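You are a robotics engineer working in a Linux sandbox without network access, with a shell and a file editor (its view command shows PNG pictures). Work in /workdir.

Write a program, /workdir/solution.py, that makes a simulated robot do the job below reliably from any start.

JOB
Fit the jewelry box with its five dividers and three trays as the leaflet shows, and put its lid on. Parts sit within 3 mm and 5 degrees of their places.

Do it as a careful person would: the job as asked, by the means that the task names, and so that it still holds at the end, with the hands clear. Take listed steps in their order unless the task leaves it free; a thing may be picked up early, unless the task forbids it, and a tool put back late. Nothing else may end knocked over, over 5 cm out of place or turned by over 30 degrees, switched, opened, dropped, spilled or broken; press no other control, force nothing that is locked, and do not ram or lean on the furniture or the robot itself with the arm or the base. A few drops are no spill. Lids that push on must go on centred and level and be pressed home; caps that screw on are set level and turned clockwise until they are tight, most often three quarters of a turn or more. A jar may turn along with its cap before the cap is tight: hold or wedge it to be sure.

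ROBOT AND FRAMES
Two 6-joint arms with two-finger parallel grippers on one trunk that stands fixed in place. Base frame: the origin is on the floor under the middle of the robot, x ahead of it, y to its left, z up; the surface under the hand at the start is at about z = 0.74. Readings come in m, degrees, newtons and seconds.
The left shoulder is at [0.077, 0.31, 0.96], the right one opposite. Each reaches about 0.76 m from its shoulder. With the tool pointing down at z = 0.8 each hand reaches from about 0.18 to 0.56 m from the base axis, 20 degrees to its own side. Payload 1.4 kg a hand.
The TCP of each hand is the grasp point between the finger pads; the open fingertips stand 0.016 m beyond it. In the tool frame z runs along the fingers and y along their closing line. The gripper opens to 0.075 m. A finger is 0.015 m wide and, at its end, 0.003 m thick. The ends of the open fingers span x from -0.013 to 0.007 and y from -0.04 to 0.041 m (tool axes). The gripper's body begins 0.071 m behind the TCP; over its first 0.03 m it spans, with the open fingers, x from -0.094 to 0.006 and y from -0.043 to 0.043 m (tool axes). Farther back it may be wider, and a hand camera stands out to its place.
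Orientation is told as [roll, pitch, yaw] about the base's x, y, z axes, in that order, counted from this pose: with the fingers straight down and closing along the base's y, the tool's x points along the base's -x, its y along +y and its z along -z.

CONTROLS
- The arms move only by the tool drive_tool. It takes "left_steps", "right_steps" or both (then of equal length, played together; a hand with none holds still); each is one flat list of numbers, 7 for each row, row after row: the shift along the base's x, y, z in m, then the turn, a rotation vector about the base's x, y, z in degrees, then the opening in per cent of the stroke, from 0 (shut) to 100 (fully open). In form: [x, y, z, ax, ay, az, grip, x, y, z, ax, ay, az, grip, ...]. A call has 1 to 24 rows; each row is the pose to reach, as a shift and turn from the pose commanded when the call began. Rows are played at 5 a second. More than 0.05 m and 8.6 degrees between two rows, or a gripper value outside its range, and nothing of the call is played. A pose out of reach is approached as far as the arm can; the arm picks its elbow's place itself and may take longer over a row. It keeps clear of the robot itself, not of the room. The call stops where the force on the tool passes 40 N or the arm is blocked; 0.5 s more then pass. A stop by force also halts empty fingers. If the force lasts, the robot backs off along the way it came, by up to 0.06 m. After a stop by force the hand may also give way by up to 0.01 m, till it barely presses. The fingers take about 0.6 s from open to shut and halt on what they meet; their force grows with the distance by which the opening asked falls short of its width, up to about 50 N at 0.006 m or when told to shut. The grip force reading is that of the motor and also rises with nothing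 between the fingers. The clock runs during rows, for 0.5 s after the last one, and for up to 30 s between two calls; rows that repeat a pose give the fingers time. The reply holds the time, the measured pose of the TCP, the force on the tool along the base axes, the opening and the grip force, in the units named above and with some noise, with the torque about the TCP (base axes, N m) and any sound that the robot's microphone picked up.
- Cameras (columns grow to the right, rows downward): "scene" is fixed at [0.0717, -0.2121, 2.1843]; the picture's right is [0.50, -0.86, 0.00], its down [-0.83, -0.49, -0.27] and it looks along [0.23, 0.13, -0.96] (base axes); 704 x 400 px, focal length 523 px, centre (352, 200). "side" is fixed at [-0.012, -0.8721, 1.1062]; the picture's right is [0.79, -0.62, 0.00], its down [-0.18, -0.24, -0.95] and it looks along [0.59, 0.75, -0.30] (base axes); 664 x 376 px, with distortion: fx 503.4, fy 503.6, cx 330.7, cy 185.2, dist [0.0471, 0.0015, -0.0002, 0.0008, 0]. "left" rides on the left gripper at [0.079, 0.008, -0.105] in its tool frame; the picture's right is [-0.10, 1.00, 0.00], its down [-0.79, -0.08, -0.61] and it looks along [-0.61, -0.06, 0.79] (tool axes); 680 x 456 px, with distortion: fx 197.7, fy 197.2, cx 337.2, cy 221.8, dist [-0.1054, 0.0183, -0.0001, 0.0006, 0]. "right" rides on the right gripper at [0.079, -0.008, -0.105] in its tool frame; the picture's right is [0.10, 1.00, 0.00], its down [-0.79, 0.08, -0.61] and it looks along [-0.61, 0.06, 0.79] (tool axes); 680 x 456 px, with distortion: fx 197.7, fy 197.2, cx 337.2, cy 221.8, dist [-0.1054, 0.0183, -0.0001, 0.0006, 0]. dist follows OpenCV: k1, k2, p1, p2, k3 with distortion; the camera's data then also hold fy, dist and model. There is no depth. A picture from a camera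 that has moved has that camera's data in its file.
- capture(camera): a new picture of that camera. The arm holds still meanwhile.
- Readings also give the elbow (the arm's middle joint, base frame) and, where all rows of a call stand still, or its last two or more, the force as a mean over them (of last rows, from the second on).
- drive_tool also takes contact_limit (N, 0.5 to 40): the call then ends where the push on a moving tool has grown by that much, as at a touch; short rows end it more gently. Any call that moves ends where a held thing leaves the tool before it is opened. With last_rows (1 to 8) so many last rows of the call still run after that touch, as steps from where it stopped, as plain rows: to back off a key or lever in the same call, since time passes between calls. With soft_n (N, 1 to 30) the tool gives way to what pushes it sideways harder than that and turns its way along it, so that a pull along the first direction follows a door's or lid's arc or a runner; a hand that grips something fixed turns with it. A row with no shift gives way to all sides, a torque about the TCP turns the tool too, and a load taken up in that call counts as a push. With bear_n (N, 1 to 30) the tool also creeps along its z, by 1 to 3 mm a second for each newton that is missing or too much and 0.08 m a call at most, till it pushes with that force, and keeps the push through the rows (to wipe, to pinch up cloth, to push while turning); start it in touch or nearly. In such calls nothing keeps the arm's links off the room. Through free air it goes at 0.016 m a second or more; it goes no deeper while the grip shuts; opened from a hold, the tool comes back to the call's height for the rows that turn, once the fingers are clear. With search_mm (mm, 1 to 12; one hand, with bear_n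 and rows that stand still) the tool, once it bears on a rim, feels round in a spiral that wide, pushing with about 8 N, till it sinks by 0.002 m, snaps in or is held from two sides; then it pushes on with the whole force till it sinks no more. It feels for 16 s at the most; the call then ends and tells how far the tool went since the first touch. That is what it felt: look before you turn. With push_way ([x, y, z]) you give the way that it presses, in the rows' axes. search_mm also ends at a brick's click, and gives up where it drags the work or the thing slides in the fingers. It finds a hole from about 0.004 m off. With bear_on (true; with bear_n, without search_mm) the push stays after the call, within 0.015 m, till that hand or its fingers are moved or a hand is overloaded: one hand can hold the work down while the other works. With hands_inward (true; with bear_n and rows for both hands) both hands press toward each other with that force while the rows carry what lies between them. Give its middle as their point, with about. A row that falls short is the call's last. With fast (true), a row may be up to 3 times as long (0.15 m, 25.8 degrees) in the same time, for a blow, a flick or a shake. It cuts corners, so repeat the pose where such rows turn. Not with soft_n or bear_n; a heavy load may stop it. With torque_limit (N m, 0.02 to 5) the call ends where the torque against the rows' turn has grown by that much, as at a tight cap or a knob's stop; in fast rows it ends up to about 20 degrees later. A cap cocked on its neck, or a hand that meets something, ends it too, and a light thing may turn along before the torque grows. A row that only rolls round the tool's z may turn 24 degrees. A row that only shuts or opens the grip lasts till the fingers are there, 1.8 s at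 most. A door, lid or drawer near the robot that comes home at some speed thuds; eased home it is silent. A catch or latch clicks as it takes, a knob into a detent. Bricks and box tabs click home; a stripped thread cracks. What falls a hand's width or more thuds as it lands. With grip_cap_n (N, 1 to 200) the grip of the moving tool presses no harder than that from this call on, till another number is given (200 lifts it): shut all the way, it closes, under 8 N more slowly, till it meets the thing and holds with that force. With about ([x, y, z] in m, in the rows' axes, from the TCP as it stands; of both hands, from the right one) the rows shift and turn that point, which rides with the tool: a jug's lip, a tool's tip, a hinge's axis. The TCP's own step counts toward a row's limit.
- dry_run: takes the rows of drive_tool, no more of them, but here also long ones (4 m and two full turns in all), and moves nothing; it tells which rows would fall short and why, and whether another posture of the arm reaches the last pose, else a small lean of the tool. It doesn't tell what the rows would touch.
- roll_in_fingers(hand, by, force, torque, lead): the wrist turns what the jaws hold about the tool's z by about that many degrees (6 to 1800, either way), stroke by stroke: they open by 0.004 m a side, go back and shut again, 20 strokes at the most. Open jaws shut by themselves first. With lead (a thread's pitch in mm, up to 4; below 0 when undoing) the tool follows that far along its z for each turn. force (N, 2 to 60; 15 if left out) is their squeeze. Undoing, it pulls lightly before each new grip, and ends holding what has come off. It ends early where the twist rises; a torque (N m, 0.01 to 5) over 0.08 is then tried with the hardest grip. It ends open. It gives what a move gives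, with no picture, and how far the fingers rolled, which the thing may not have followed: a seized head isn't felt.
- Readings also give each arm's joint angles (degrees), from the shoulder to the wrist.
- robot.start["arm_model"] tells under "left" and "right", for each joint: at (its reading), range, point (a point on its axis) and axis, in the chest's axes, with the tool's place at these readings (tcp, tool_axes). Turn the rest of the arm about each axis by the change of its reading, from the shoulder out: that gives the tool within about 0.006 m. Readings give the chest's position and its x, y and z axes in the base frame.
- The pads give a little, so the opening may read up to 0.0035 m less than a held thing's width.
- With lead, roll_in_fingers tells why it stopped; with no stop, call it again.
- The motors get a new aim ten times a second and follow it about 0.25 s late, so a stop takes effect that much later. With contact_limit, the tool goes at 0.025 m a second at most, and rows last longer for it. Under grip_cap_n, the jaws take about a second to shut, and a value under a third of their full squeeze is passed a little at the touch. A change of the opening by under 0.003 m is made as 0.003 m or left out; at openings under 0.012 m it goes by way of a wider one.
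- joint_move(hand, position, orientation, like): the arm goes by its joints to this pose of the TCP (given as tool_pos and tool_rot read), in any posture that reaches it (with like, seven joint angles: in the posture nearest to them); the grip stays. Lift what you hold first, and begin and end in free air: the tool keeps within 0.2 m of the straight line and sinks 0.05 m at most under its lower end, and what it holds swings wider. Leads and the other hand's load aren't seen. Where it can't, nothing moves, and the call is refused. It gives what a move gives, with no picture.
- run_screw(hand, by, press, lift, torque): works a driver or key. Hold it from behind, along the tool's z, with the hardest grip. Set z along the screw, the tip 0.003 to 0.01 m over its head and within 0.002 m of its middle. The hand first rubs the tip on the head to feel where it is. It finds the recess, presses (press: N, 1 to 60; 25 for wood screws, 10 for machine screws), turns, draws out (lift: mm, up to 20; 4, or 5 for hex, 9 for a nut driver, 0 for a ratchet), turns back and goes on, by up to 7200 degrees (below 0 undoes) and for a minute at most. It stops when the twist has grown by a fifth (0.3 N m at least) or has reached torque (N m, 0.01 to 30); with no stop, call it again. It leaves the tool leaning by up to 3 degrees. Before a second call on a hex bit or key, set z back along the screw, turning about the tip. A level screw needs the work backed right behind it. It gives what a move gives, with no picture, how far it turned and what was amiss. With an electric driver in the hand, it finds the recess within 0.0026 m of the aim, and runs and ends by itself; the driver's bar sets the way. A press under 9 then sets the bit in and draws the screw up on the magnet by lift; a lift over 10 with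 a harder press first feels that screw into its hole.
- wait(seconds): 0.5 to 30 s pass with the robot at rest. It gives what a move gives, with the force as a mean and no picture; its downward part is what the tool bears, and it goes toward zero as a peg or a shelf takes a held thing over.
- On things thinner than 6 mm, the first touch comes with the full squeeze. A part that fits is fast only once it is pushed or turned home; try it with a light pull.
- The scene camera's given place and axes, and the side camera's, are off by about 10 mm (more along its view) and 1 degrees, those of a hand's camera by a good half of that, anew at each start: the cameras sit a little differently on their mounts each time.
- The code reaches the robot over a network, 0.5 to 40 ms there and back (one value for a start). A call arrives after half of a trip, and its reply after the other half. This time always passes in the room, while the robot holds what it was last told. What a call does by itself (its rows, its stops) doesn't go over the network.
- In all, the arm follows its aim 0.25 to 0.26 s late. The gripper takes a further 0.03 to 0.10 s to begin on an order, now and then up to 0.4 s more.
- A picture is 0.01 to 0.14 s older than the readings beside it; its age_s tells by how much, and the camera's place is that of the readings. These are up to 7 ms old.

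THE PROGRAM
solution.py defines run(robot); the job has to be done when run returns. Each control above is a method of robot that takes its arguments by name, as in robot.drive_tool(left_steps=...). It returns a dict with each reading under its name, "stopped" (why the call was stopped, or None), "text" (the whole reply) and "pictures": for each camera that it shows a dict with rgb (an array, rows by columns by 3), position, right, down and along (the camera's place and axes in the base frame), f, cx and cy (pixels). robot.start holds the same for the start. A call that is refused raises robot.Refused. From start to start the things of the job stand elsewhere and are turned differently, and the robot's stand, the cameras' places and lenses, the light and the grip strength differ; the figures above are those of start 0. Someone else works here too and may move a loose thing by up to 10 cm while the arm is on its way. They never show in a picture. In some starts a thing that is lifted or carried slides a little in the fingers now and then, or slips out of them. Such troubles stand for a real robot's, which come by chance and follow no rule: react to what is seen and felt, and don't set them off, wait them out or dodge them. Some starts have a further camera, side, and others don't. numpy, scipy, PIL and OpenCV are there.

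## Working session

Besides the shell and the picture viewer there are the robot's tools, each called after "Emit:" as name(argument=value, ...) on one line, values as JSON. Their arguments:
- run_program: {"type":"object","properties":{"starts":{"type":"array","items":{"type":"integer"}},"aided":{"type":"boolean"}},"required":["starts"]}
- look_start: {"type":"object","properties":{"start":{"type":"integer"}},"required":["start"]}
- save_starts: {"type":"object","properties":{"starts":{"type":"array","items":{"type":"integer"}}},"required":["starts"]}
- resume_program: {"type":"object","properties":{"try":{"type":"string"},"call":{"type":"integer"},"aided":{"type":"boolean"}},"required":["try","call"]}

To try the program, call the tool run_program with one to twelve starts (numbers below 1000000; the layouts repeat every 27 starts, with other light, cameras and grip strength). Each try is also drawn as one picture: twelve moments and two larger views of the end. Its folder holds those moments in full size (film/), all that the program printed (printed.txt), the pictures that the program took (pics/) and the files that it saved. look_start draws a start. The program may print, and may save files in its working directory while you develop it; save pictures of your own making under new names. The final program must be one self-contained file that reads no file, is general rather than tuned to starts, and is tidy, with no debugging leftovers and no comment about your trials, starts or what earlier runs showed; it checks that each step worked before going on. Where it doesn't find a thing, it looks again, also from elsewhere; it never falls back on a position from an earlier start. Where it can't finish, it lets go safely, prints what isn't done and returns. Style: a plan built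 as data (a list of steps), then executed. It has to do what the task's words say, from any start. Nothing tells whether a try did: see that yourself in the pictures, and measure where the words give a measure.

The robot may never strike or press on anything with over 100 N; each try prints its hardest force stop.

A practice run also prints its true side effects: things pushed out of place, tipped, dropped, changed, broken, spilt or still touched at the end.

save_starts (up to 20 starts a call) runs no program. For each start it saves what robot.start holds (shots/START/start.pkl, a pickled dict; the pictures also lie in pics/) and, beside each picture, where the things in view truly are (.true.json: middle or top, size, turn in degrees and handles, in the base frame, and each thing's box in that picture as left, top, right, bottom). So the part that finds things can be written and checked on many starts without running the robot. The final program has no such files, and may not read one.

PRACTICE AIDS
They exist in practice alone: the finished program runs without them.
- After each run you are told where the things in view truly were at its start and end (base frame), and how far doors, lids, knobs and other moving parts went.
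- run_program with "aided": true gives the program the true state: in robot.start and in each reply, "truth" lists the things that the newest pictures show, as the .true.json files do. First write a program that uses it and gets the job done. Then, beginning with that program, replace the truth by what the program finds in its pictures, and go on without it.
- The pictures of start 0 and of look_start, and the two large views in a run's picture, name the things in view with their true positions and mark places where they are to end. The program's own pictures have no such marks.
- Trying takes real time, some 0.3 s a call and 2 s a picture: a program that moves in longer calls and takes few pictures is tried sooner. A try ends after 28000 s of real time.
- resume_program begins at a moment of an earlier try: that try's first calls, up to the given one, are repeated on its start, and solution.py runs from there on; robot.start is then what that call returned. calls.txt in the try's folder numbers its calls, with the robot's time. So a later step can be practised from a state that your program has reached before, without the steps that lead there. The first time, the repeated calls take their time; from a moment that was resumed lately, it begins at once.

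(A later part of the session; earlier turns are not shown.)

```bash
cd /workdir && sed -n 280,540p src/h_work.py
```

```text
        self.belief.put(thing, pose((*thing.T[:2, 3], T[2, 3]), T[:3, :3]), None, spread(4, 4, 3, 3, 3, 3))
        self.regard(arm, thing)

    # -- putting a part into the box

    def post(self, watcher, thing, T, poses, elsewhere=False):
        """Set a free hand where it best sees the box and a part at T, while the other hand passes through poses."""
        view, arm, box = watcher.view, self.other(watcher), self.box
        outline = apply(box.T, np.r_[box.shape.corners, footprint(box.shape, shift(z=BOX_RIM * MM), 0.07)[:-1]])
        points = np.r_[outline, apply(T, thing.shape.points[::len(thing.shape.points) // 20])]
        busy = np.concatenate([arm.balls(P) for P in poses]
                              + [arm_balls(arm.hand, P) for P in arm.sweep(poses[0], self.clear_height())[::2]])
        holder, whims = gripper_shape(arm.width), self.whims()

        def worth(P):
            C = P @ watcher.camera.local
            rays, local = points - C[:3, 3], apply(inv(C), points)
            shown = view.shows(view.pixels(local)) & (unit(local)[:, 2] > 0.5)
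            clear = shown & (holder.cast(poses[-1], C[:3, 3], rays)[0] > 1)
            broadside = np.linalg.norm(np.cross(unit(rays), T[:3, 0]), axis=1)
            sharpness = (clear * broadside / np.linalg.norm(rays, axis=1)).sum()
            beside = abs(apply(inv(box.T), C[:3, 3])[:2]) - box.shape.bounds[1, :2]
            if thing is self.lid and (abs(beside - 0.015) < 0.03).any():
                sharpness *= 0.7    # of a wall that is seen edge on, the top is easily taken for the foot
            return shown[:len(outline)].mean() ** 2 * sharpness * (1 - 0.15 * next(whims))

        def is_open(P):
            if elsewhere and np.linalg.norm(between(watcher.tool.T, P)[:3]) < 0.1:
                return False
            balls = watcher.balls(P)
            return (watcher.margin(P) > 4 and balls[:, 0].max() < 0.58 and ball_gap(balls, busy) > ARMS_APART + 0.008
                    and box.gaps(P[:3, 3]) > 0.02
                    and self.clearance(watcher, watcher.sweep(P, self.clear_height())) > ARMS_APART)

        options, floor = [(1.25 * worth(watcher.tool.T), watcher.tool.T)], self.clear_height()
        for bearing, away, skew, pitch in itertools.product(
                range(60, 161, 20), np.arange(0.18, 0.4, 0.04), range(-50, 51, 25), (0, 25)):
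            eye = flat(*box.T[:2, 3], TABLE + 0.2, SIDE[watcher.hand] * bearing) @ shift(x=away)
            P = eye @ turn("z", 180 + skew) @ turn("y", -pitch) @ DOWN @ pose(-watcher.camera.local[:3, 3])
            P = shift(z=max(0, floor - watcher.lowest(P))) @ P
            options.append((worth(P), P))
        best = next((P for _, P in sorted(options, key=lambda option: -option[0]) if is_open(P)), None)
        if best is not None and best is not options[0][1]:
            watcher.opening = 0.012
            self.travel(watcher, best)

    def watch(self, thing):
        """Look at the box and at a part on its way into it with both hands; the plainest sights count first."""
        self.shoot(*self.arms)
        seen = {self.box: [], thing: []}
        sizes = {(arm, sight): self.edges(arm.view, sight).plainness.sum() for arm in self.arms for sight in seen}
        for arm, sight in sorted(sizes, key=lambda pair: (pair[0].held is not pair[1], -sizes[pair])):
            if sight is self.box and thing is self.lid and thing.gaps(arm.tool.T[:3, 3]) < 0:
                continue    # the lid hides the box from that hand
            minor = sight is thing and any(seen[sight]) and sizes[arm, sight] < 0.5 * sizes[self.other(arm), sight]
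            seen[sight].append(self.match(arm, sight, confirm=minor))
        if not any(seen[self.box]):
            raise Trouble("the box does not show where it should")
        if 0 in seen[thing] and not any(seen[thing]):
            raise Trouble(f"the {thing.kind.name} does not show where it should")

    def over(self, arm, place, height, aside=0):
        """The tool pose that holds a part some mm over a place in the box and some mm aside along the box."""
        return self.box.T @ shift(aside * MM, 0, height * MM) @ place @ inv(arm.held.local)

    def misfit(self, thing, place):
        """How far a part is from a place: along its x and y, and with the highest corner of its foot (mm)."""
        S = inv(self.box.T @ place) @ thing.T
        return np.r_[abs(S[:2, 3]), apply(S, thing.shape.corners[::2])[:, 2].max()] / MM

    def after_touch(self, arm, place):
        """Look at a held part that may have touched the box; gives its misfit."""
        self.belief.loosen(arm.held, SLIDE / 3, arm.tool.T @ FINGERTIPS)
        self.belief.loosen(self.box, spread(0.7, 0.7, 0, 0, 0, 0.3))
        self.watch(arm.held)
        return self.misfit(arm.held, place)

    def enter(self, arm, place, aside):
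        """Bring the held part past the box's rim."""
        thing, rim = arm.held, arm.held.kind.ledges[0]
        for attempt, nudge in enumerate(NUDGES):
            nudged = place @ shift(*np.multiply(nudge, MM))
            arm.glide(self.over(arm, nudged, rim + 17, aside), 0.003)
            for height in (9, 4):
                arm.lower(self.over(arm, nudged, rim + height, aside))
                self.watch(thing)
            if thing is self.lid and attempt % 2:
                self.tuck(arm, place)
            arm.lower(self.over(arm, nudged, rim - 5.5, aside), limit=2.5, patience=4)
            if self.after_touch(arm, place)[2] < max(rim - 2.5, thing.kind.leeway[2]):
                return
            arm.draw(25 * MM * UP, 0.008)
        raise Trouble(f"the {thing.kind.name} does not pass the rim")

    def tuck(self, arm, place):
        """Dip a corner of the lid into the box, slide it into the box's corner and lay the lid level there."""
        corner = shift(*arm.held.shape.hi[0, :2])
        tip = corner @ turn("y", 2.5) @ turn("x", -3.5) @ inv(corner)
        inside, against, level = (self.over(arm, place @ shift(off * MM, off * MM) @ lean, 0)
                                  for off, lean in ((-4, tip), (8, tip), (6, np.eye(4))))
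        arm.glide(shift(z=0.012) @ inside, 0.002)
        arm.lower(inside, limit=1.5)
        arm.carry(inside, against, 0.002)
        arm.carry(against, shift(z=-1.5 * MM) @ level, 0.001)
        self.belief.loosen(self.box, spread(4, 4, 0, 0, 0, 2))

    def sink(self, arm, place, aside):
        """Bring the held part from the rim down onto its place."""
        kind = arm.held.kind
        for attempt in range(8):
            for ledge in kind.ledges[1:]:
                arm.lower(self.over(arm, place, ledge + 6, aside), step=4 * MM, limit=5)
                arm.lower(self.over(arm, place, ledge - 3, aside), limit=3.5, patience=3)
            arm.lower(self.over(arm, place, 8), step=4 * MM, limit=5)
            arm.lower(self.over(arm, place, -4), limit=4)
            along, _, height = self.after_touch(arm, place)
            down = height < kind.leeway[2] - 0.8 * (arm.held is not self.lid)
            if down and (along < kind.leeway[0] - 0.8 or attempt > 2):
                return
            if down or attempt % 2:
                arm.draw(7 * MM * UP, 0.004)
            if not down:
                arm.wiggle(2 * MM)
        raise Trouble(f"the {kind.name} does not go down")

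    def seat(self, arm, place, drift):
        """Lower the held part into its place; `drift` tells how far off it keeps along the box at each ledge."""
        thing, watcher = arm.held, self.other(arm)
        hover, bottom, rim = (self.over(arm, place, height) for height in (
            hover_height(thing.kind) / MM, 0, thing.kind.ledges[0]))
        for elsewhere in (False, True):
            self.post(watcher, thing, rim @ thing.local, [hover, bottom, rim], elsewhere)
            agreement = self.look(watcher, self.box)[self.box]
            if agreement is None:
                self.travel(arm, hover)     # that hand may bar the way to every post
            elif agreement > 0.75:
                break
        self.travel(arm, self.over(arm, place, hover_height(thing.kind) / MM))
        self.belief.loosen(thing, SLIDE, arm.tool.T @ FINGERTIPS)
        self.watch(thing)
        self.enter(arm, place, drift[0])
        self.sink(arm, place, drift[1])
        self.let_go(arm, self.box)
        if thing is self.lid:   # from one side, a lid that rides on the rim can look seated
            self.post(arm, thing, thing.T, [watcher.tool.T])
            self.belief.loosen(thing, spread(3, 3, 2, 1.5, 1.5, 1))
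        self.watch(thing)

    def is_home(self, thing, place):
        turned = abs(yaw_of(inv(self.box.T @ place) @ thing.T))
        return turned < 4.5 and (self.misfit(thing, place) < thing.kind.leeway).all()

    def precedence(self, part):
        """Of like parts, one in a hand goes first, then one astray in the box, then the one that is easiest to take."""
        if not part.located or self.holder(part):
            return -99 if part.located else 99
        if self.box.overlaps(part, part.T):
            return -1
        blocked = self.free_grasp(part, part.T) is None
        return np.linalg.norm(part.T[:2, 3]) + is_askew(part.T) + 2 * blocked + 0.6 * part.troubles

    def put_in(self, name, x, y, yaw, drift=(0, 0)):
        """Put a part of a kind at its place in the box (mm and degrees in the box's frame)."""
        place = flat(x * MM, y * MM, (BOX_RIM - KINDS[name].ledges[0]) * MM, yaw)
        thing = self.subject = min((part for part in self.of_kind(name) if part.place is None), key=self.precedence)
        if not thing.located:
            raise Trouble(f"no {name} was found")
        for _ in range(7):
            arm = self.holder(thing)
            if arm is None:
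                self.pick(thing, lambda: self.transfer(thing, thing.T, self.box.T @ place) or self.any_grasp(thing))
            elif thing.troubles > 1 or not self.sees_hold(arm):
                self.set_aside(thing, goal=self.box.T @ place)
            elif arm.grasp.upright and self.way_round(arm, place) is not None:
                break
            elif arm.grasp.upright or not self.hand_over(arm):
                self.set_aside(thing, goal=self.box.T @ place)
        else:
            raise Trouble(f"no hold brings the {name} to its place")
        place = self.way_round(arm, place)
        self.seat(arm, place, drift)
        if not self.is_home(thing, place):
            raise Trouble(f"the {name} does not sit in its place")
        thing.place = place

    # -- after trouble

    def recover(self):
        """Get the hands clear, find everything anew and bring the box back if it has been moved."""
        for arm in self.arms:
            if arm.has_dropped():
                self.lose(arm.held)
                arm.held = None
            if arm.held is None and arm.opening == 0:
                arm.set_opening(min(arm.width + 0.012, STROKE))
            self.rise(arm)
        if self.subject:
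            self.subject.troubles += 1
            if not self.holder(self.subject) and (self.subject.troubles > 1 or is_askew(self.subject.T)):
                self.lose(self.subject)
        self.survey()
        if self.box_site is not None and self.awkwardness(self.box.T) > self.awkwardness(self.box_site) + 4:
            if self.failures % 2:   # every other attempt makes do with the box where it is
                self.bring_box()

    def put_down(self, arm):
        """Put a held part on a free place, or failing that on whatever lies below."""
        try:
            self.set_aside(arm.held)
        except Trouble:
            if arm.held:
                arm.lower(shift(z=TABLE - 0.01 - arm.lowest(arm.tool.T)) @ arm.tool.T, step=4 * MM)
                self.let_go(arm, None)

    def finish(self):
        for arm in self.arms:
            if arm.held:
                self.put_down(arm)
            self.park(arm)


# ---------------------------------------------------------------- the plan

PLAN = [
    ("find the things", Worker.find_all, ()),
    ("slide the box within reach of both arms", Worker.bring_box, ()),
    ("fit the far long divider", Worker.put_in, ("long", 0, 20.5, 0)),
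    ("fit the near long divider", Worker.put_in, ("long", 0, -20.5, 0)),
    ("fit the right short divider", Worker.put_in, ("short", 45, 0, 90)),
    ("fit the middle short divider", Worker.put_in, ("short", 0, 0, 90)),
    ("fit the left short divider", Worker.put_in, ("short", -45, 0, 90)),
    ("put the red tray on the left", Worker.put_in, ("red", -59.5, 0, 0, (3, 0))),
    ("put the green tray in the middle", Worker.put_in, ("green", -0.3, 0, 0, (3, 2))),
    ("put the blue tray on the right", Worker.put_in, ("blue", 59.4, 0, 0, (-1.5, 0.3))),
    ("put the lid on", Worker.put_in, ("lid", 0, 0, 0)),
]
ATTEMPTS = 12


def carry_out(worker, title, action, arguments):
    """Try a step till it works; after each failure the robot takes stock first."""
    worker.subject = None
    for failures in range(ATTEMPTS):
        worker.failures = failures
        try:
            if failures:
                worker.recover()
            action(worker, *arguments)
            return True
        except (Trouble, ValueError, worker.robot.Refused) as trouble:
            print(f"{title}: {trouble}")
    return False


def run(robot):
    worker, left = Worker(robot), list(PLAN)
    while left and carry_out(worker, *left[0]):
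        left.pop(0)
    carry_out(worker, "clear the hands", Worker.finish, ())
    print("not done: " + "; ".join(step[0] for step in left) if left else "done")
```

```bash
cd /workdir && cat src/e_arm.py src/f_things.py
```

```text
# ---------------------------------------------------------------- the arms

STROKE = 0.075
STEERING = np.array([0.35] * 5 + [0.7])     # the share of a miss that one step makes up; more makes soft joints hunt
ARMS_APART = 0.055
GRIPPER_BALLS = MM * np.array([(-44, 0, -190, 45), (-44, 0, -130, 50), (-50, 0, -85, 62), (-5, 0, -85, 50),
                               (40, 0, -120, 30), (82, 0, -112, 32), (-15, 0, -40, 42), (-3, 0, 0, 22)])


class Trouble(Exception):
    """A step did not work out."""


def arm_balls(hand, T):
    """Balls (x, y, z, radius) that enclose an arm whose tool is at T."""
    q = joints_for(hand, T)[0]
    shoulder = shift(0.06, 0.3 * SIDE[hand], 0.96) @ turn("z", -SIDE[hand] * q[0]) @ shift(x=0.02) @ turn("y", q[1])
    forearm = shoulder @ shift(z=UPPER_ARM) @ turn("y", q[2])
    centres = apply(forearm, np.linspace([-0.03, 0, 0], FOREARM, 6))
    return np.r_[np.c_[centres, np.full(6, 0.05)], np.c_[apply(T, GRIPPER_BALLS[:, :3]), GRIPPER_BALLS[:, 3]]]


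def ball_gap(a, b):
    return (np.linalg.norm(a[:, None, :3] - b[:, :3], axis=2) - a[:, None, 3] - b[:, 3]).min()


def trunk_gap(T):
    """How far a gripper at T keeps ahead of the robot's trunk, or above it."""
    x, _, z = apply(T, GRIPPER_BALLS[:, :3]).T - GRIPPER_BALLS[:, 3]
    return np.maximum(x - 0.15, z - 0.93).min()


def line(A, B, step, swing=4):
    """Poses on the straight way from A to B."""
    way = between(A, B)
    count = int(max(np.linalg.norm(way[:3]) / step, np.linalg.norm(way[3:]) / (swing * DEG))) + 1
    return [moved(A, way * k / count) for k in range(1, count + 1)]


class Arm:
    """One arm. Poses are true ones; `read` and `aim` are those of its motors."""

    def __init__(self, robot, hand, belief):
        self.robot, self.hand, self.belief = robot, hand, belief
        self.read = self.aim = self.reading(robot.start)
        self.width = self.opening = robot.start[f"{hand}_gripper_width"]
        self.error = Frame(pose(self.read[:3, 3]))
        self.tool = Frame(pose(R=self.read[:3, :3]), self.error)
        self.camera = Frame(parent=self.tool)
        self.forces = [np.zeros(3)]     # the readings of force since the last glide through free air
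        self.held = self.grasp = self.view = self.white = None
        belief.reset(self.error, spread(5, 5, 3, 2.2, 2.2, 3))

    def reading(self, reply):
        R = Rotation.from_euler("xyz", reply[f"{self.hand}_tool_rot"], degrees=True).as_matrix()
        return pose(reply[f"{self.hand}_tool_pos"], R @ DOWN[:3, :3])

    def follow(self, reply):
        """Take in new readings; the error of the pose changes with the way that the arm has gone."""
        read, self.width = self.reading(reply), reply[f"{self.hand}_gripper_width"]
        step = between(self.read, read)
        way = np.linalg.norm(step[:3]) / 0.2 + np.linalg.norm(step[3:]) / (80 * DEG)
        self.error.local = pose(self.error.local[:3, 3] + step[:3], self.error.local[:3, :3])
        self.read, self.tool.local = read, pose(R=read[:3, :3])
        self.stray(np.sqrt(min(way, 2.5) + 0.005))

    def stray(self, amount):
        """Allow for a change of the error of the pose; the play of the wrist makes much of it."""
        self.belief.loosen(self.error, amount * spread(2.4, 2.4, 2.3, 0.5, 0.5, 0.5))
        self.belief.loosen(self.error, amount * spread(0, 0, 0, 0.7, 0.7, 0), self.tool.T @ shift(z=-0.15))

    def as_read(self, T):
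        return pose(T[:3, 3] - self.error.local[:3, 3] + self.read[:3, 3], self.error.local[:3, :3].T @ T[:3, :3])

    def margin(self, *poses):
        """How far the worst of some poses is from the limits of reach, in degrees."""
        return min(min(joints_for(self.hand, T)[1], trunk_gap(T) / MM) for T in map(self.as_read, poses))

    def outward(self, T):
        """The level way from the shoulder to a pose."""
        return unit((T[:3, 3] - [0.06, 0.3 * SIDE[self.hand], 0]) * [1, 1, 0])

    def balls(self, T):
        return arm_balls(self.hand, self.as_read(T))

    def lowest(self, T):
        """The height of the lowest point of the gripper and of what it holds, with the tool at T."""
        points = np.array([(0, -self.width / 2, 0.017), (0, self.width / 2, 0.017), (0.1, 0, -0.092)])
        if self.held:
            points = np.r_[points, apply(self.held.local, self.held.shape.corners)]
        return apply(T, points)[:, 2].min()

    def setting(self, T):
        """The tool pose that sets the held part down at T, or just over T if the fingers reach below the part."""
        P = T @ inv(self.held.local)
        return shift(z=apply(T, self.held.shape.corners)[:, 2].min() - self.lowest(P)) @ P

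    def has_dropped(self):
        return self.held is not None and self.width < max(self.grasp.width - 3.6 * MM, 0.6 * MM)

    def lag(self):
        return self.aim[:3, 3] - self.read[:3, 3]

    def play(self, aims, **options):
        """Drive through poses of the motors."""
        aims = [P for A, B in zip([self.aim] + aims, aims) for P in line(A, B, 0.048, 8.3)]
        for first in range(0, len(aims), 24):
            part = aims[first:first + 24]
            rows = [[*between(self.aim, T) / np.repeat([1, DEG], 3), 100 * min(self.opening / STROKE, 1)] for T in part]
            reply = self.robot.drive_tool(**{f"{self.hand}_steps": [float(v) for v in np.ravel(rows)]}, **options)
            self.follow(reply)
            self.aim = part[-1]
            self.forces.append(np.array(reply[f"{self.hand}_force"]))
            if reply["stopped"] or "out of reach" in reply["text"]:
                self.aim = self.read
                raise Trouble(f"the {self.hand} arm stopped: {reply['stopped'] or 'out of reach'}")

    def set_opening(self, opening, **options):
        self.opening = opening
        self.play([self.aim] * 3, **options)

    def sweep(self, T, floor):
        """Poses of the motors on the way to T by the joints, kept as high as its ends or as a floor."""
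        start, end = (joints_for(self.hand, P)[0] for P in (self.aim, self.as_read(T)))
        fine = [tool_at(self.hand, q) for q in np.linspace(start, end, 12)]
        steps = np.array([between(a, b) for a, b in zip(fine, fine[1:])]).reshape(-1, 2, 3)
        rows = 11 * (np.linalg.norm(steps, axis=2) / [0.04, 0.13]).max()
        times = np.linspace(0, 1, int((1.9 if self.held else 1.35) * rows) + 3)[1:]
        times = times - 0.3 * np.sin(2 * np.pi * times) / (2 * np.pi)
        poses = [tool_at(self.hand, start + t * (end - start)) for t in times]
        floor = min(floor, self.lowest(self.aim), self.lowest(poses[-1]))
        return [within_limits(self.hand, shift(z=max(0, floor - self.lowest(P))) @ P) for P in poses]

    def glide(self, T, step=0.008):
        """Go straight to T through free air."""
        self.play(line(self.aim, self.as_read(T), step))
        del self.forces[:-1]

    def draw(self, way, step):
        """Shift the aim, keeping the corrections that it holds."""
        self.play(line(self.aim, pose(way) @ self.aim, step))

    def carry(self, A, B, step):
        """Move the aim as from pose A to pose B, keeping the corrections that it holds."""
        self.play(line(self.aim, moved(self.aim, between(A, B)), step))

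    def push(self, way):
        """How hard the tool pushes along a way, beyond what it read in free air."""
        return (np.median(self.forces[:5], axis=0) - self.forces[-1]) @ way

    def lower(self, T, way=-UP, step=1.5 * MM, limit=3.0, patience=0):
        """Feed the tool along a way till it is level with T, steering toward T; False if it is held up first.

        Joints that keep moving one way follow small corrections best, so the feed is steady. Once the
        tool pushes with the limit, it only steers, for as many steps as its patience lasts.
        """
        for _ in range(60):
            miss = between(self.tool.T, T)
            ahead, excess = miss[:3] @ way, self.push(way) - limit
            patience -= excess > 0
            if ahead < 0.5 * MM or patience < 0:
                break
            miss[:3] -= ahead * way
            feed = min(step, max(ahead, 1.5 * MM)) if excess <= 0 else -min(excess, 3) * 0.3 * MM
            self.play([moved(self.aim, STEERING * miss + np.r_[feed * way, 0, 0, 0])])
        return ahead < 0.5 * MM

    def wiggle(self, size, turns=2):
        """Let the aim circle round where it is, rocking a little."""
        phases = np.linspace(0, 2 * np.pi * turns, 10 * turns + 1)[1:]
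        sizes = size * np.minimum(1, np.minimum(phases, phases[-1] - phases) / 1.8)
        self.play([moved(self.aim, s * np.array([np.cos(a), np.sin(a), 0, 0, 0, 7 * np.sin(1.5 * a)]))
                   for a, s in zip(phases, sizes)])


# ---------------------------------------------------------------- the things of the job

@dataclass(frozen=True)
class Kind:
    name: str
    shape: Shape
    stand: float    # height of its foot above the table at the start (mm)
    slack: tuple    # doubt of that height (mm) and of its tilt about x and y (degrees)
    grips: tuple = ()   # fingertip point x, y, z (mm), the tool's yaw, the width held (mm), reluctance
    pitch: float = 0    # the forward lean of the tool that suits it best
    ledges: tuple = ()  # heights over its place (mm) at which it can catch on the way in
    leeway: tuple = (5, 5, 3)   # how far off it may seem to sit along its axes (mm); grooves and walls hold it closer


TRAY_GRIPS = ((0, 0, 8, 0, 6, 0), *((0, y, 8, 0, 4, 3) for y in both(56)),
              *((x, y, 8, 90, 4, 3) for x in both(27) for y in both(28)))
BOX_GRIPS = tuple((x, y, z, 90 * (y == 0), 11, reluctance) for x, y in ((0, 64.5), (0, -64.5), (94.5, 0), (-94.5, 0))
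                  for z, reluctance in ((42, 0), (56, 5)))
KINDS = {kind.name: kind for kind in (
    Kind("box", box_shape(), 0, (0.5, 0.15, 0.15), BOX_GRIPS, 10),
    Kind("rack", rack_shape(), 0, (0.5, 0.15, 0.15)),
    Kind("board", Shape([BOARD]), 0, (0.5, 0.15, 0.15)),
    Kind("long", divider_shape(183, SHORT_GROOVES, (0, 13.1), (13.1, DIVIDER_HEIGHT)), 9, (0.5, 3, 0.3),
         ((0, 0, 9, 0, 6, 0),), 0, (54,)),
    Kind("short", divider_shape(123, LONG_GROOVES, (14.3, DIVIDER_HEIGHT), (0, 14.3)), 9, (0.5, 3, 0.3),
         ((-3, 0, 13, 0, 6, 0),), 0, (54, 28, 14)),
    *(Kind(colour, tray_shape(colour), 5, (4, 4, 6), TRAY_GRIPS, 10, (26, 18), (2.4, 5, 3))
      for colour in TRAYS),
    Kind("lid", lid_shape(), 6, (4, 2.5, 3), ((0, 0, 16, 0, 14, 0), (0, 0, 16, 90, 60, 2)), 15, (5,), (3.5, 3.5, 3.6)),
)}
COUNTS = {"box": 1, "rack": 1, "board": 1, "long": 2, "short": 3, "red": 1, "green": 1, "blue": 1, "lid": 1}
END_GRIPS = {"long": (56, 70, 82), "short": (52, 45)}
OFF_MIDDLE = {"long": 30, "short": 5}   # how far along a divider the fingers may be from their best place in the box
ROLLS = dict.fromkeys(DIVIDERS, (0, *(side * roll for roll in range(3, 25, 3) for side in (-1, 1))))


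class Thing(Frame):
    """Its parent is None while it lies loose, a tool frame while held, and the box once it is put in."""

    def __init__(self, kind):
        super().__init__()
        self.kind, self.shape = kind, kind.shape
        self.located = self.fallen = False
        self.place = self.lost_at = None
        self.troubles = 0

    def level(self):
        """The level pose under its middle, at the height of its pattern."""
        x, y, _ = apply(self.T, self.shape.bounds.mean(0))
        return flat(x, y, TABLE + PATTERNS[self.kind.name][0], yaw_of(self.T))

    def gaps(self, points):
        return gaps(self.shape, self.T, points)

    def overlaps(self, thing, T, margin=0):
        """Whether another thing at the pose T reaches into this one, seen from above."""
        return self.gaps(footprint(thing.shape, T)).min() < margin

    def top(self):
        return TABLE + 0.14 if self.fallen else apply(self.T, self.shape.corners)[:, 2].max()


@dataclass
class Grasp:
    arm: Arm
    tool: np.ndarray    # the tool's pose in the thing's frame once it is held
    width: float
    roll: float         # how far the tool leans sideways from that pose while it takes the thing
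    cost: float

    def taking(self, T):
        tips = shift(z=10 * MM)
        return T @ self.tool @ tips @ turn("x", self.roll) @ inv(tips)

    def opening(self, extra):
        return min(self.width + extra * MM, STROKE)

    @property
    def upright(self):
        """Whether the fingers reach down over the thing from its top."""
        return self.tool[2, 2] < -0.6 and not self.by_edges

    @property
    def by_edges(self):
        """Whether a divider is held from top edge to bottom edge."""
        return abs(self.tool[2, 1]) > 0.3


def grip_pose(x, y, z, yaw, pitch):
    z += 8 * abs(np.sin(pitch * DEG))
    return flat(x * MM, y * MM, z * MM, yaw) @ turn("y", -pitch) @ DOWN @ shift(3 * MM, 0, -16 * MM)


def rolled(degrees):
    """A divider's turn about its middle line."""
    middle = shift(z=DIVIDER_HEIGHT / 2 * MM)
    return middle @ turn("x", degrees) @ inv(middle)


def holds(kind, T):
    """The ways to hold a kind of thing that rests at T: (tool pose in its frame, width, cost)."""
    frame, grips, roll = np.eye(4), kind.grips, roll_of(T)
    if kind.name in DIVIDERS and abs(roll) > 30:
        # One that has tipped over is taken across, near an end, so that the other hand can take its middle.
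        frame = rolled(-roll if abs(roll) < 150 else 180)
        corners = apply(inv(frame), kind.shape.corners) / MM
        z = corners[:, 2].min() + (2.2 if abs(roll) < 150 else 12)
        grips = [(side * x, 0, z, 0, np.ptp(corners[:, 1]), 0) for x in END_GRIPS[kind.name] for side in (-1, 1)]
        grips += [(-3, *grips[0][1:5], -3)] * int(abs(roll) < 60)
    for (x, y, z, yaw, width, cost), half, pitch in itertools.product(grips, HALF_TURNS, range(0, 51, 5)):
        tool = frame @ half @ grip_pose(x, y, z, yaw, pitch)
        in_the_way = grips is not kind.grips and x < -10
        yield tool, width * MM, cost + 4 * in_the_way + ((pitch - kind.pitch) / 15) ** 2


def is_askew(T):
    return T[2, 2] < np.cos(12 * DEG)


def footprint(shape, T, step=0.012):
    """Points round the foot of a shape's bounding box."""
    (x0, y0, _), (x1, y1, _) = shape.bounds
    corners = np.array([[x0, y0, 0], [x1, y0, 0], [x1, y1, 0], [x0, y1, 0], [x0, y0, 0]])
    sides = [np.linspace(a, b, int(np.linalg.norm(b - a) / step) + 2) for a, b in zip(corners, corners[1:])]
    return apply(T, np.concatenate(sides + [np.zeros((1, 3))]))


def gaps(shape, T, points):
    """The level distances of points from a shape's bounding box (negative inside)."""
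    return (abs(apply(inv(T), points)[..., :2]) - shape.bounds[1, :2]).max(-1)
```

```bash
cd /workdir && cat src/b_shapes.py src/d_spot.py; cat src/z_dev.py | head -150
```

```text
# ---------------------------------------------------------------- shapes

# Colour of upward and of upright faces against the table: lightness, warmth, greenness (logarithms).
PAINTS = {
    "table": ((0, 0, 0), (0, 0, 0)),
    "board": ((-0.25, -0.55, 0), (-1.0, -0.4, 0)),
    "walnut": ((-1.0, 1.1, -0.25), (-2.2, 1.2, -0.3)),
    "bottom": ((-1.9, 1.1, -0.25), (-2.2, 1.2, -0.3)),
    "maple": ((0.95, 0.3, -0.05), (-0.2, 0.5, -0.05)),
    "cherry": ((0.0, 1.7, -0.2), (-1.3, 1.9, -0.3)),
    "red": ((-1.5, 2.0, -1.2), (-1.3, 1.9, -0.3)),
    "green": ((-1.3, -0.35, 0.8), (-1.3, 1.9, -0.3)),
    "blue": ((-1.2, -1.9, -0.5), (-1.3, 1.9, -0.3)),
    "robot": ((-2.5, 0, 0), (-2.5, 0, 0)),
}
PAINT = {name: index for index, name in enumerate(PAINTS)}
COLOURS = np.array(list(PAINTS.values()), float)


class Shape:
    """A union of blocks, each given as (x range, y range, z range, paint)."""

    def __init__(self, blocks):
        corners = np.sort([block[:3] for block in blocks], axis=2) * MM
        self.lo, self.hi = corners[..., 0], corners[..., 1]
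        self.paint = np.array([PAINT[block[3]] for block in blocks])
        self.bounds = np.array([self.lo.min(0), self.hi.max(0)])
        self.corners = np.array(list(itertools.product(*self.bounds.T)))

    def depth(self, points):
        """How deep each point lies in each block (negative outside)."""
        return np.minimum(points[..., None, :] - self.lo, self.hi - points[..., None, :]).min(-1)

    def outline(self, step):
        """Points on the blocks' edges and the axis along which each edge runs."""
        found = []
        for lo, hi in zip(self.lo, self.hi):
            for axis in range(3):
                count = max(1, round((hi[axis] - lo[axis]) / step))
                ranges = list(zip(lo, hi))
                ranges[axis] = lo[axis] + (np.arange(count) + 0.5) / count * (hi[axis] - lo[axis])
                found += [(*point, axis) for point in itertools.product(*ranges)]
        found = np.array(found)
        return found[:, :3], found[:, 3].astype(int)

    def with_edges(self, step, radii=0):
        """Keep samples of the edges that can show, where the surface bends; a radius rounds a block's outer ones."""
        points, axes = self.outline(step * MM)
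        u, v = np.eye(3)[(axes + 1) % 3], np.eye(3)[(axes + 2) % 3]
        quarters = np.array([a * u + b * v for a in (-1, 1) for b in (-1, 1)])
        filled = (self.depth(points + 1e-5 * quarters) > 0).any(-1)
        outward = -(quarters * filled[..., None]).sum(0) * (filled.sum(0) == 1)[:, None]
        bends = filled.sum(0) % 2 == 1
        self.points, self.along, self.outward = points[bends], np.eye(3)[axes[bends]], outward[bends]
        self.radii = np.broadcast_to(radii, len(self.lo))[self.depth(self.points).argmax(1)] * MM
        return self

    def rounded(self, which, across):
        """Where edge samples seem to lie for an eye that sees them with the given ways across."""
        parts = self.outward[which] * across
        total, contour = parts.sum(1), abs(parts.sum(1)) > abs(parts).max(1)
        inset = self.radii[which] * np.where(contour, total - np.sign(total), 0.3 * total)
        return self.points[which] - inset[:, None] * across

    def cast(self, T, eye, rays):
        """Range, paint and uprightness of the face that each ray meets first."""
        origin, way = apply(inv(T), eye), (rays @ T[:3, :3])[:, None] + 1e-12
        a, b = (self.lo - origin) / way, (self.hi - origin) / way
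        entry = np.minimum(a, b)
        near, far = entry.max(2), np.maximum(a, b).min(2)
        near = np.where((near < far) & (near > 0), near, np.inf)
        each, block = np.arange(len(rays)), near.argmin(1)
        return near[each, block], self.paint[block], abs(T[2, entry[each, block].argmax(1)]) < 0.7


def both(half):
    return -half, half


def spans(half, slots, width):
    """The stretches from -half to half that some slots leave."""
    ends = [-half] + [slot + side * width / 2 for slot in slots for side in (-1, 1)] + [half]
    return list(zip(ends[::2], ends[1::2]))


SHORT_GROOVES, LONG_GROOVES = (-45, 0, 45), (-20.5, 20.5)
BOX_FLOOR, BOX_RIM, DIVIDER_HEIGHT, TRAY_HEIGHT = 8, 62, 27.6, 18
SLOT = 7.1


def box_shape():
    wall = (BOX_FLOOR, BOX_RIM)
    blocks = [(both(100), both(70), (0, BOX_FLOOR), "bottom")]
    for s in (-1, 1):
        blocks += [((92.1 * s, 100 * s), both(70), wall, "walnut"), (both(92.1), (62.1 * s, 70 * s), wall, "walnut")]
        blocks += [(x, (59.1 * s, 62.1 * s), wall, "walnut") for x in spans(89.1, SHORT_GROOVES, SLOT)]
        blocks += [((89.1 * s, 92.1 * s), y, wall, "walnut") for y in spans(62.1, LONG_GROOVES, SLOT)]
    return Shape(blocks).with_edges(3, 0.4)


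def divider_shape(length, slots, back, teeth):
    blocks = [(both(length / 2), both(3), back, "maple")]
    return Shape(blocks + [(x, both(3), teeth, "maple") for x in spans(length / 2, slots, SLOT)]).with_edges(2, 0.4)


def tray_shape(lining):
    wall = (3.3, TRAY_HEIGHT)
    blocks = [(both(29), both(58), (0, 3.3), lining), (both(25), both(3), wall, "cherry")]
    for s in (-1, 1):
        blocks += [((25 * s, 29 * s), both(58), wall, "cherry"), (both(25), (54 * s, 58 * s), wall, "cherry")]
    return Shape(blocks).with_edges(2, 0.6)


def lid_shape():
    return Shape([(both(88), both(58), (0, 5), "maple"), (both(100), both(70), (5, 12.8), "maple"),
                  (both(30), both(7), (12.9, 34), "walnut")]).with_edges(3, (0, 1, 4.6))


BOARD = both(140), both(160), (0, 9), "board"
RACK_SLOTS = {"short": (-120, -72, -24), "long": (24, 72)}


def rack_shape():
    posts = [((x - 5.7, x + 5.7), (y + 4.3 * s, y + 11.6 * s), (9, 18.5), "maple")
             for x in both(34.5) for slots in RACK_SLOTS.values() for y in slots for s in (-1, 1)]
    return Shape([BOARD] + posts).with_edges(5, 0.4)


def gripper_shape(width, with_camera=True):
    """A close hull of the fingers, the gripper's body and its camera, in the tool frame."""
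    blocks = [((-95, 8), both(47), (-101, -59), "robot"), ((-80, -8), both(40), (-280, -101), "robot")]
    blocks += [((-8, 102), both(24), (-150, -92), "robot")] * with_camera
    for s in (-1, 1):
        inner = s * width / MM / 2
        for back, thick, z in ((-9, 3.5, (10, 16.5)), (-18, 5.3, (0, 10)), (-30, 7.7, (-13, 0)),
                               (-46, 16, (-33, -13)), (-65, 26, (-59, -33))):
            blocks.append(((back, 6), (inner, inner + s * thick), z, "robot"))
    return Shape(blocks)


@functools.cache
def gripper_points(width):
    return gripper_shape(width).outline(12 * MM)[0]


# A finger's outline as its camera sees it: corners (y from the pad's face) and the way out of the finger.
FINGER_OUTLINE = (
    ([(5.3, 2.2, 15.9), (5.6, 3.3, 11.3), (5.8, 7.5, -13), (6, 15.8, -33), (5.8, 24.3, -53)], (0, 1, 0)),
    ([(0, 0.2, 14.4), (-6.2, 0.2, 13.7), (-18, 0.2, 0.3), (-32, 1.1, -15.6), (-43, 1.5, -30)], (-1, 0, 1)),
    ([(4.5, 0.2, 15.8), (4.5, 1.2, 15.6)], (0.3, 0, 1)),
)


# ---------------------------------------------------------------- finding things from afar

CELL = 2.5 * MM
WORKSPACE = np.array([[0.17, -0.74], [0.86, 0.74]])

# How surfaces look from above against the table: least and greatest lightness, warmth and greenness.
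LOOKS = {
    "dark wood": ((-4, 0.4, -0.6), (-0.4, 1.9, 0.05)),
    "pale wood": ((0.38, -0.15, -0.35), (2.2, 0.9, 0.2)),
    "lath": ((-0.4, -0.45, -0.35), (2.2, 0.9, 0.2)),    # also has to be narrow, and lighter than what lies beside it
    "red wood": ((-1.5, 0.6, -1.2), (0.8, 2.6, 0.5)),
    "red": ((-3, 1.0, -2.5), (-0.4, 3.5, -0.65)),
    "green": ((-3, -1.0, 0.4), (-0.3, 0.6, 2.5)),
    "blue": ((-3, -3.5, -1.6), (-0.3, -1.05, -0.2)),
    "board": ((-1.5, -1.1, -0.2), (0.6, -0.26, 0.22)),
    "table": ((-1.5, -0.22, -0.2), (0.6, 0.2, 0.2)),
    "wood": ((-4, 0.35, -2.5), (1.5, 3.5, 0.5)),
}


def patch(length, width, x=0, y=0):
    return x, y, length, width


BOARD_RIM = [("board", 1, patch(280, 320), patch(230, 270)), ("table", -1, patch(280, 320), patch(230, 270)),
             ("board", -1, patch(320, 360), patch(282, 322))]

# For each kind of thing the height at which its pattern is drawn, and its parts: (look, weight, patch, hole in it).
PATTERNS = {
    "box": (0.035, [("dark wood", 0.5, patch(204, 144), patch(180, 120)), ("wood", 0.5, patch(180, 120), None),
                    ("dark wood", -0.9, patch(250, 190), patch(208, 148))]),
    "lid": (0.020, [("pale wood", 0.7, patch(196, 136), patch(80, 40)), ("dark wood", 0.3, patch(50, 12), None),
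                    ("pale wood", -0.7, patch(230, 170), patch(208, 148)), ("pale wood", -0.3, patch(50, 12), None)]),
    "board": (0.009, BOARD_RIM),
    "rack": (0.009, BOARD_RIM + [("lath", 0.5, patch(12, 170, x), None) for x in both(34.5)]),
    **{colour: (0.014, [(colour, 0.4, patch(44, 44, 0, 28), None), (colour, 0.4, patch(44, 44, 0, -28), None),
                        ("red wood", 0.2, patch(60, 118), patch(50, 108)),
                        (colour, -0.8, patch(84, 142), patch(62, 120))])
       for colour in TRAYS},
    **{kind: (0.034, [("lath", 0.35, patch(length, 6), None), ("pale wood", 0.15, patch(length, 6), None),
                      ("lath", 0.5, patch(length - 4, 6), patch(0.7 * length, 8)),
                      ("lath", -0.7, patch(length, 48), patch(length, 32)),
                      ("lath", -0.6, patch(length + 56, 8), patch(length + 8, 8)),
                      ("pale wood", -0.7, patch(length, 110), patch(length, 32))])
       for kind, length in (("long", 182), ("short", 122))},
}
ENOUGH = {"board": 0.2, "rack": 0.3, "lid": 0.48}


def plan_view(view, height, region=WORKSPACE):
    """The picture's features laid onto a level plane, and where the picture shows that plane."""
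    x, y = np.meshgrid(*(np.arange(a, b, CELL) for a, b in region.T), indexing="ij")
    points = apply(inv(view.camera.T), np.dstack([x, y, np.full_like(x, TABLE + height)]))
    pixels = view.pixels(points)
    return sample(view.features, pixels), view.shows(pixels) & (unit(points)[..., 2] > 0.35)


def table_colour(view):
    features, shown = plan_view(view, 0, np.array([[0.2, -0.55], [0.7, 0.55]]))
    return np.median(features[shown], axis=0)


def likeness(features, look):
    low, high = np.array(LOOKS[look], np.float32)
    alike = (np.minimum(features - low, high - features) / np.float32([0.5, 0.4, 0.25]) + 0.5).clip(0, 1).prod(-1)
    if look == "lath":
        disc = cv2.getStructuringElement(cv2.MORPH_ELLIPSE, (15, 15))
        alike *= (2 * cv2.morphologyEx(features[..., 0], cv2.MORPH_TOPHAT, disc) - 0.4).clip(0, 1)
    return alike


def stencil(area, hole, yaw, half):
    x, y = np.mgrid[-half:half + 1, -half:half + 1] * CELL / MM
    cos, sin = np.cos(yaw * DEG), np.sin(yaw * DEG)
    u, v = x * cos + y * sin, y * cos - x * sin

    def inside(cx, cy, length, width):
        return (np.minimum(length / 2 - abs(u - cx), width / 2 - abs(v - cy)) * MM / CELL + 0.5).clip(0, 1)
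    mask = inside(*area) * (1 - inside(*hole) if hole else 1)
    return (mask / mask.sum()).astype(np.float32)


def spot(view, pattern, count=10):
    """The best matches of a pattern in a view: (score, level pose at the pattern's height)."""
    height, parts = pattern
    features, shown = plan_view(view, height)
    maps = {look: likeness(features - view.white, look) * shown.astype(np.float32) for look, *_ in parts}
    half = int(max(np.hypot(area[2], area[3]) for _, _, area, _ in parts) / 2 * MM / CELL) + 1
    yaws = np.arange(0, 180, 4.0)
    scores = np.array([sum(cv2.filter2D(maps[look], -1, sum(weight * stencil(area, hole, yaw, half)
                                                            for name, weight, area, hole in parts if name == look),
                                        borderType=cv2.BORDER_CONSTANT) for look in maps) for yaw in yaws])
    found, best = [], scores.max(0)
    for _ in range(count):
        i, j = np.unravel_index(best.argmax(), best.shape)
        k = scores[:, i, j].argmax()
        a, b, c = scores[[k - 1, k, (k + 1) % len(yaws)], i, j]
        yaw = yaws[k] + 2 * (a - c) / min(a - 2 * b + c, -1e-9)
        found.append((b, flat(*(WORKSPACE[0] + np.array([i, j]) * CELL), TABLE + height, yaw)))
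        taken = stencil(patch(1.3 * parts[0][2][2], 2 * max(parts[0][2][3], 24)), None, yaw, 2 * half)
        mark = np.zeros_like(best)
        mark[i, j] = 1
        best[cv2.filter2D(mark, -1, taken / taken.max(), borderType=cv2.BORDER_CONSTANT) > 0.5] = -1
    return found



# ======== dev hooks
import pickle, time, sys, os, traceback
np.set_printoptions(precision=1, suppress=True, linewidth=200)
U6 = spread(1, 1, 1, 1, 1, 1)
class Tap:
    def __init__(s, r):
        s.r, s.start, s.Refused, s.n, s.truth, s.log, s.t = r, r.start, r.Refused, 0, {}, [], 0
    def __getattr__(s, name):
        if name.startswith('__'): raise AttributeError(name)
        def call(**k):
            if time.time() - T0 > 2700: raise TimeoutError('dev cap')
            s.n += 1; r = getattr(s.r, name)(**k); s.t = r.get('time_s', s.t); s.last = r
            tr = r.get('truth') or []
            s.truth = tr['things'] if isinstance(tr, dict) else tr
            s.log.append((name, k, {a: b for a, b in r.items() if a != 'pictures'}))
            if r.get('stopped') or 'sound' in r.get('text', '').lower() or 'hear' in r.get('text', '').lower(): say('!!', r['stopped'], [l for l in r['text'].splitlines() if 'sound' in l.lower() or 'hear' in l.lower()])
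            return r
        return call
TAP = None; T0 = time.time()
OUT = []
def say(*a):
    OUT.append(' '.join(['#%d' % TAP.n] + [str(x) for x in a]))
    if TAP.__class__.__name__ != 'Tap': __builtins__['print'](OUT[-1]) if isinstance(__builtins__, dict) else __builtins__.print(OUT[-1])
    else: open('say.txt', 'a').write(OUT[-1] + '\n')
_print = print
def print(*a, **k):
    if TAP.__class__.__name__ == 'Tap': say('PRINT', *a); _print('#%d' % TAP.n, *a, **k)
    else: _print(*a, **k)
def wrap(cls, name, before=None, after=None):
    f = getattr(cls, name)
    def g(s, *a, **k):
        if before: before(s, *a, **k)
        r = f(s, *a, **k)
        if after: after(s, r, *a, **k)
        return r
    setattr(cls, name, g)
    for i, st in enumerate(PLAN):
        if st[1] is f: PLAN[i] = (st[0], g, st[2])
FITS = []
_fe = fit_edges
def fit_edges(view, edges, expected, doubt, around=None):
    f = _fe(view, edges, expected, doubt, around); FITS.append((edges, f, expected)); return f
class Dump(pickle.Pickler):
    def persistent_id(s, o):
        if isinstance(o, type) and o.__name__ in ('Worker', 'Arm', 'Frame', 'Belief', 'Thing', 'Grasp', 'View', 'Tap'): return 'class', o.__name__
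        if isinstance(o, Kind): return 'kind', o.name
        if isinstance(o, Shape): return 'shape', next(k for k in KINDS if KINDS[k].shape is o)
        if isinstance(o, Tap): return 'tap', ''
class Load(pickle.Unpickler):
    def persistent_load(s, p): return {'class': lambda n: globals()[n], 'kind': KINDS.get, 'shape': lambda n: KINDS[n].shape, 'tap': lambda n: TAP}[p[0]](p[1])
def snapshot(s, tag):
    views = [a.view for a in s.arms]
    for a in s.arms: a.view = None
    os.makedirs('snap', exist_ok=True)
    with open('snap/%s_%04d.pkl' % (tag, TAP.n), 'wb') as f: Dump(f).dump(s)
    for a, v in zip(s.arms, views): a.view = v
_pic = Cell.picture
def picture(s, camera):
    p = _pic(s, camera); snapshot(s, 'snap'); return p
Cell.picture = picture
_search = Cell.search
def search(s, view, thing, **k):
    f = _search(s, view, thing, **k)
    SEARCH.append('-' if f is None else '%.2f/%d/s%.0f' % (f.agreement, len([e for e, g, _ in FITS if g is f][0].points), f.surprise)); return f
Cell.search = search
_match = Cell.match
def match(s, arm, thing, **k):
    SEARCH.clear(); r = _match(s, arm, thing, **k)
    NOTE.append(arm.hand[0].upper() + ':' + thing.kind.name + ('X' if r == 0 else ' ' if r else '?') + '>'.join(SEARCH))
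    return r
Cell.match = match
NOTE = []; SEARCH = []; GOAL = [None]
def rel(s, thing):
    return between(GOAL[0], inv(s.box.T) @ thing.T) / U6
TRUE = {'long': 'long', 'short': 'short', 'red': 'red', 'green': 'green', 'blue': 'blue', 'lid': 'jewelry box lid'}
def err(s, thing):
    b = [x for x in TAP.truth if x['name'] == 'jewelry box']; c = [x for x in TAP.truth if x['name'].startswith(TRUE[thing.kind.name])]
    if not b or not c: return ''
    mid = apply(thing.T, thing.shape.bounds.mean(0)) - apply(s.box.T, s.box.shape.bounds.mean(0))
    d = min((np.subtract(x['centre'], b[0]['centre']) for x in c), key=lambda d: np.linalg.norm(d - mid))
    y = b[0]['yaw'] + 180 * round((yaw_of(s.box.T) - b[0]['yaw']) / 180)
    return 'ERR %s' % ((mid @ s.box.T[:3, :3] - d @ turn('z', y)[:3, :3]) / MM)
def noted(name):
    f = getattr(Worker, name)
    def g(s, *a):
        NOTE.clear(); FITS.clear()
        try: return f(s, *a)
        finally: say(name, ' '.join(NOTE), *(['rel', rel(s, a[0]), err(s, a[0])] if name == 'watch' else []))
    setattr(Worker, name, g)
noted('look'); noted('watch')
def a_exam(s, r, t, T, eye): say('examined', t.kind.name, 'at', T[:2, 3] / MM, t.located, apply(t.T, t.shape.bounds.mean(0)) / MM, 'tilt %.0f' % (np.arccos(min(1, t.T[2, 2])) / DEG), NOTE[-1:], err(s, t), [(x['centre'], x['tilt']) for x in TAP.truth if x['name'].startswith(TRUE[t.kind.name])])
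VERDICTS = []
wrap(Cell, 'weigh', None, lambda s, r, *a: VERDICTS.append(r))
def a_likely(s, r, t, lies, views):
    say('verdicts', len(lies), len(views), ' '.join('%.0f/%.2f(r%.0f p%.0f z%.0f)' % (e, a, roll_of(S), np.arcsin(S[2, 0]) / DEG, apply(S, t.shape.bounds.mean(0))[2] / MM) for e, a, S in sorted(VERDICTS, key=lambda v: -v[0])[:7])); VERDICTS.clear(); FITS.clear()
wrap(Cell, 'likeliest', None, a_likely)
wrap(Cell, 'examine', lambda s, t, *a: snapshot(s, 'exam'), a_exam)
wrap(Worker, 'meeting', None, lambda s, r, g: say('meeting none') if r is None else say('meeting', g.hand, r[0][:3, 3] / MM, joints_for(g.hand, r[0])[0], 'taker', joints_for(r[1].arm.hand, r[1].taking(r[0] @ g.held.local))[0], 'gap %.0f' % (ball_gap(g.balls(r[0])[:-2], r[1].arm.balls(r[1].taking(r[0] @ g.held.local))[:-2]) / MM)))
def b_seat(s, arm, place, *a): GOAL[0] = place; snapshot(s, 'seat')
wrap(Worker, 'recover', lambda s: GOAL.__setitem__(0, None))
wrap(Worker, 'seat', b_seat, lambda s, r, *a: GOAL.__setitem__(0, None))
def b_put(s, *a): GOAL[0] = None; say('==== put_in', a, 't=%.0f real=%.0f' % (TAP.t, time.time() - T0)); snapshot(s, 'step')
def true_rel(s, *_):
    if not TAP.truth: return
    b = [x for x in TAP.truth if x['name'] == 'jewelry box']
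    if b:
        B = flat(*b[0]['centre'][:2], TABLE, b[0]['yaw'])
        say('truth', [(x['name'][:5], *(apply(inv(B), np.array(x['centre'])) / MM).round(1).tolist(), x['tilt']) for x in TAP.truth if x is not b[0] and np.hypot(*np.subtract(x['centre'], b[0]['centre'])[:2]) < .08])
wrap(Worker, 'put_in', b_put, true_rel)
wrap(Worker, 'approach', lambda s, t, g: say('approach', t.kind.name, g.arm.hand, 'pitch %.0f roll %d w %.1f cost %.1f' % (np.arccos(-g.tool[2, 2]) / DEG, g.roll, g.width / MM, g.cost), t.T[:3, 3] / MM, '%.0f' % yaw_of(t.T)))
wrap(Worker, 'grip', None, lambda s, g, t, c: say('gripped w %.1f' % (g.arm.width / MM), 'miss', as_step(inv(g.taking(t.T)) @ g.arm.tool.T) / U6, 'err', between(g.arm.read, g.arm.tool.T) / U6))
wrap(Worker, 'set_aside', lambda s, t, *a, **k: say('set_aside', t.kind.name))
wrap(Worker, 'sees_hold', None, lambda s, r, a: say('hold', as_step(inv(FINGERTIPS) @ a.held.local @ a.grasp.tool @ FINGERTIPS) / U6, 'w %.1f' % (a.width / MM)))
wrap(Worker, 'slide_box', lambda s, B: say('slide', s.box.T[:2, 3] / MM, '%.0f' % yaw_of(s.box.T), '->', B[:2, 3] / MM, '%.0f' % yaw_of(B)), lambda s, r, B: say('box at', s.box.T[:3, 3] / MM, '%.0f' % yaw_of(s.box.T)))
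wrap(Cell, 'survey', None, lambda s, r: say('survey', ' '.join('%s(%.0f,%.0f,%.0f)' % (t.kind.name, *t.T[:2, 3] / MM, yaw_of(t.T)) if t.located else t.kind.name + '?' for t in s.things if t.parent is None)))
TRACE = []
def a_play(a, r, aims, **k):
    if GOAL[0] is not None and a.held: d = rel(WORKER[0], a.held); TRACE.append('%.1f,%.1f,%.1f|%.1f f%.1f' % (d[0], d[1], d[2], d[5], a.push(-UP)))
wrap(Arm, 'play', None, a_play)
def a_lower(a, r, *x, **k):
    if GOAL[0] is not None and a.held and (VERBOSE or not r or k.get('patience')): say('   lower', r, len(TRACE), ' ; '.join(TRACE[-(7 if k.get('patience') else 2):]), 'F', np.array(TAP.last.get(a.hand + '_force', 0)))
    TRACE.clear()
wrap(Arm, 'lower', None, a_lower)
wrap(Arm, 'wiggle', lambda *a: say('   wiggle'))
WORKER = [None]; VERBOSE = False
wrap(Worker, '__init__', None, lambda s, r, *a: WORKER.__setitem__(0, s))
_run = run
def run(robot):
    global TAP
    TAP = Tap(robot)
    try: _run(TAP)
    except Exception as e: say(traceback.format_exc()); print('CRASH', repr(e)[:150])
    finally: pickle.dump(TAP.log, open('log.pkl', 'wb')); print('end t=%.0f real=%.0f' % (TAP.t, time.time() - T0))
```

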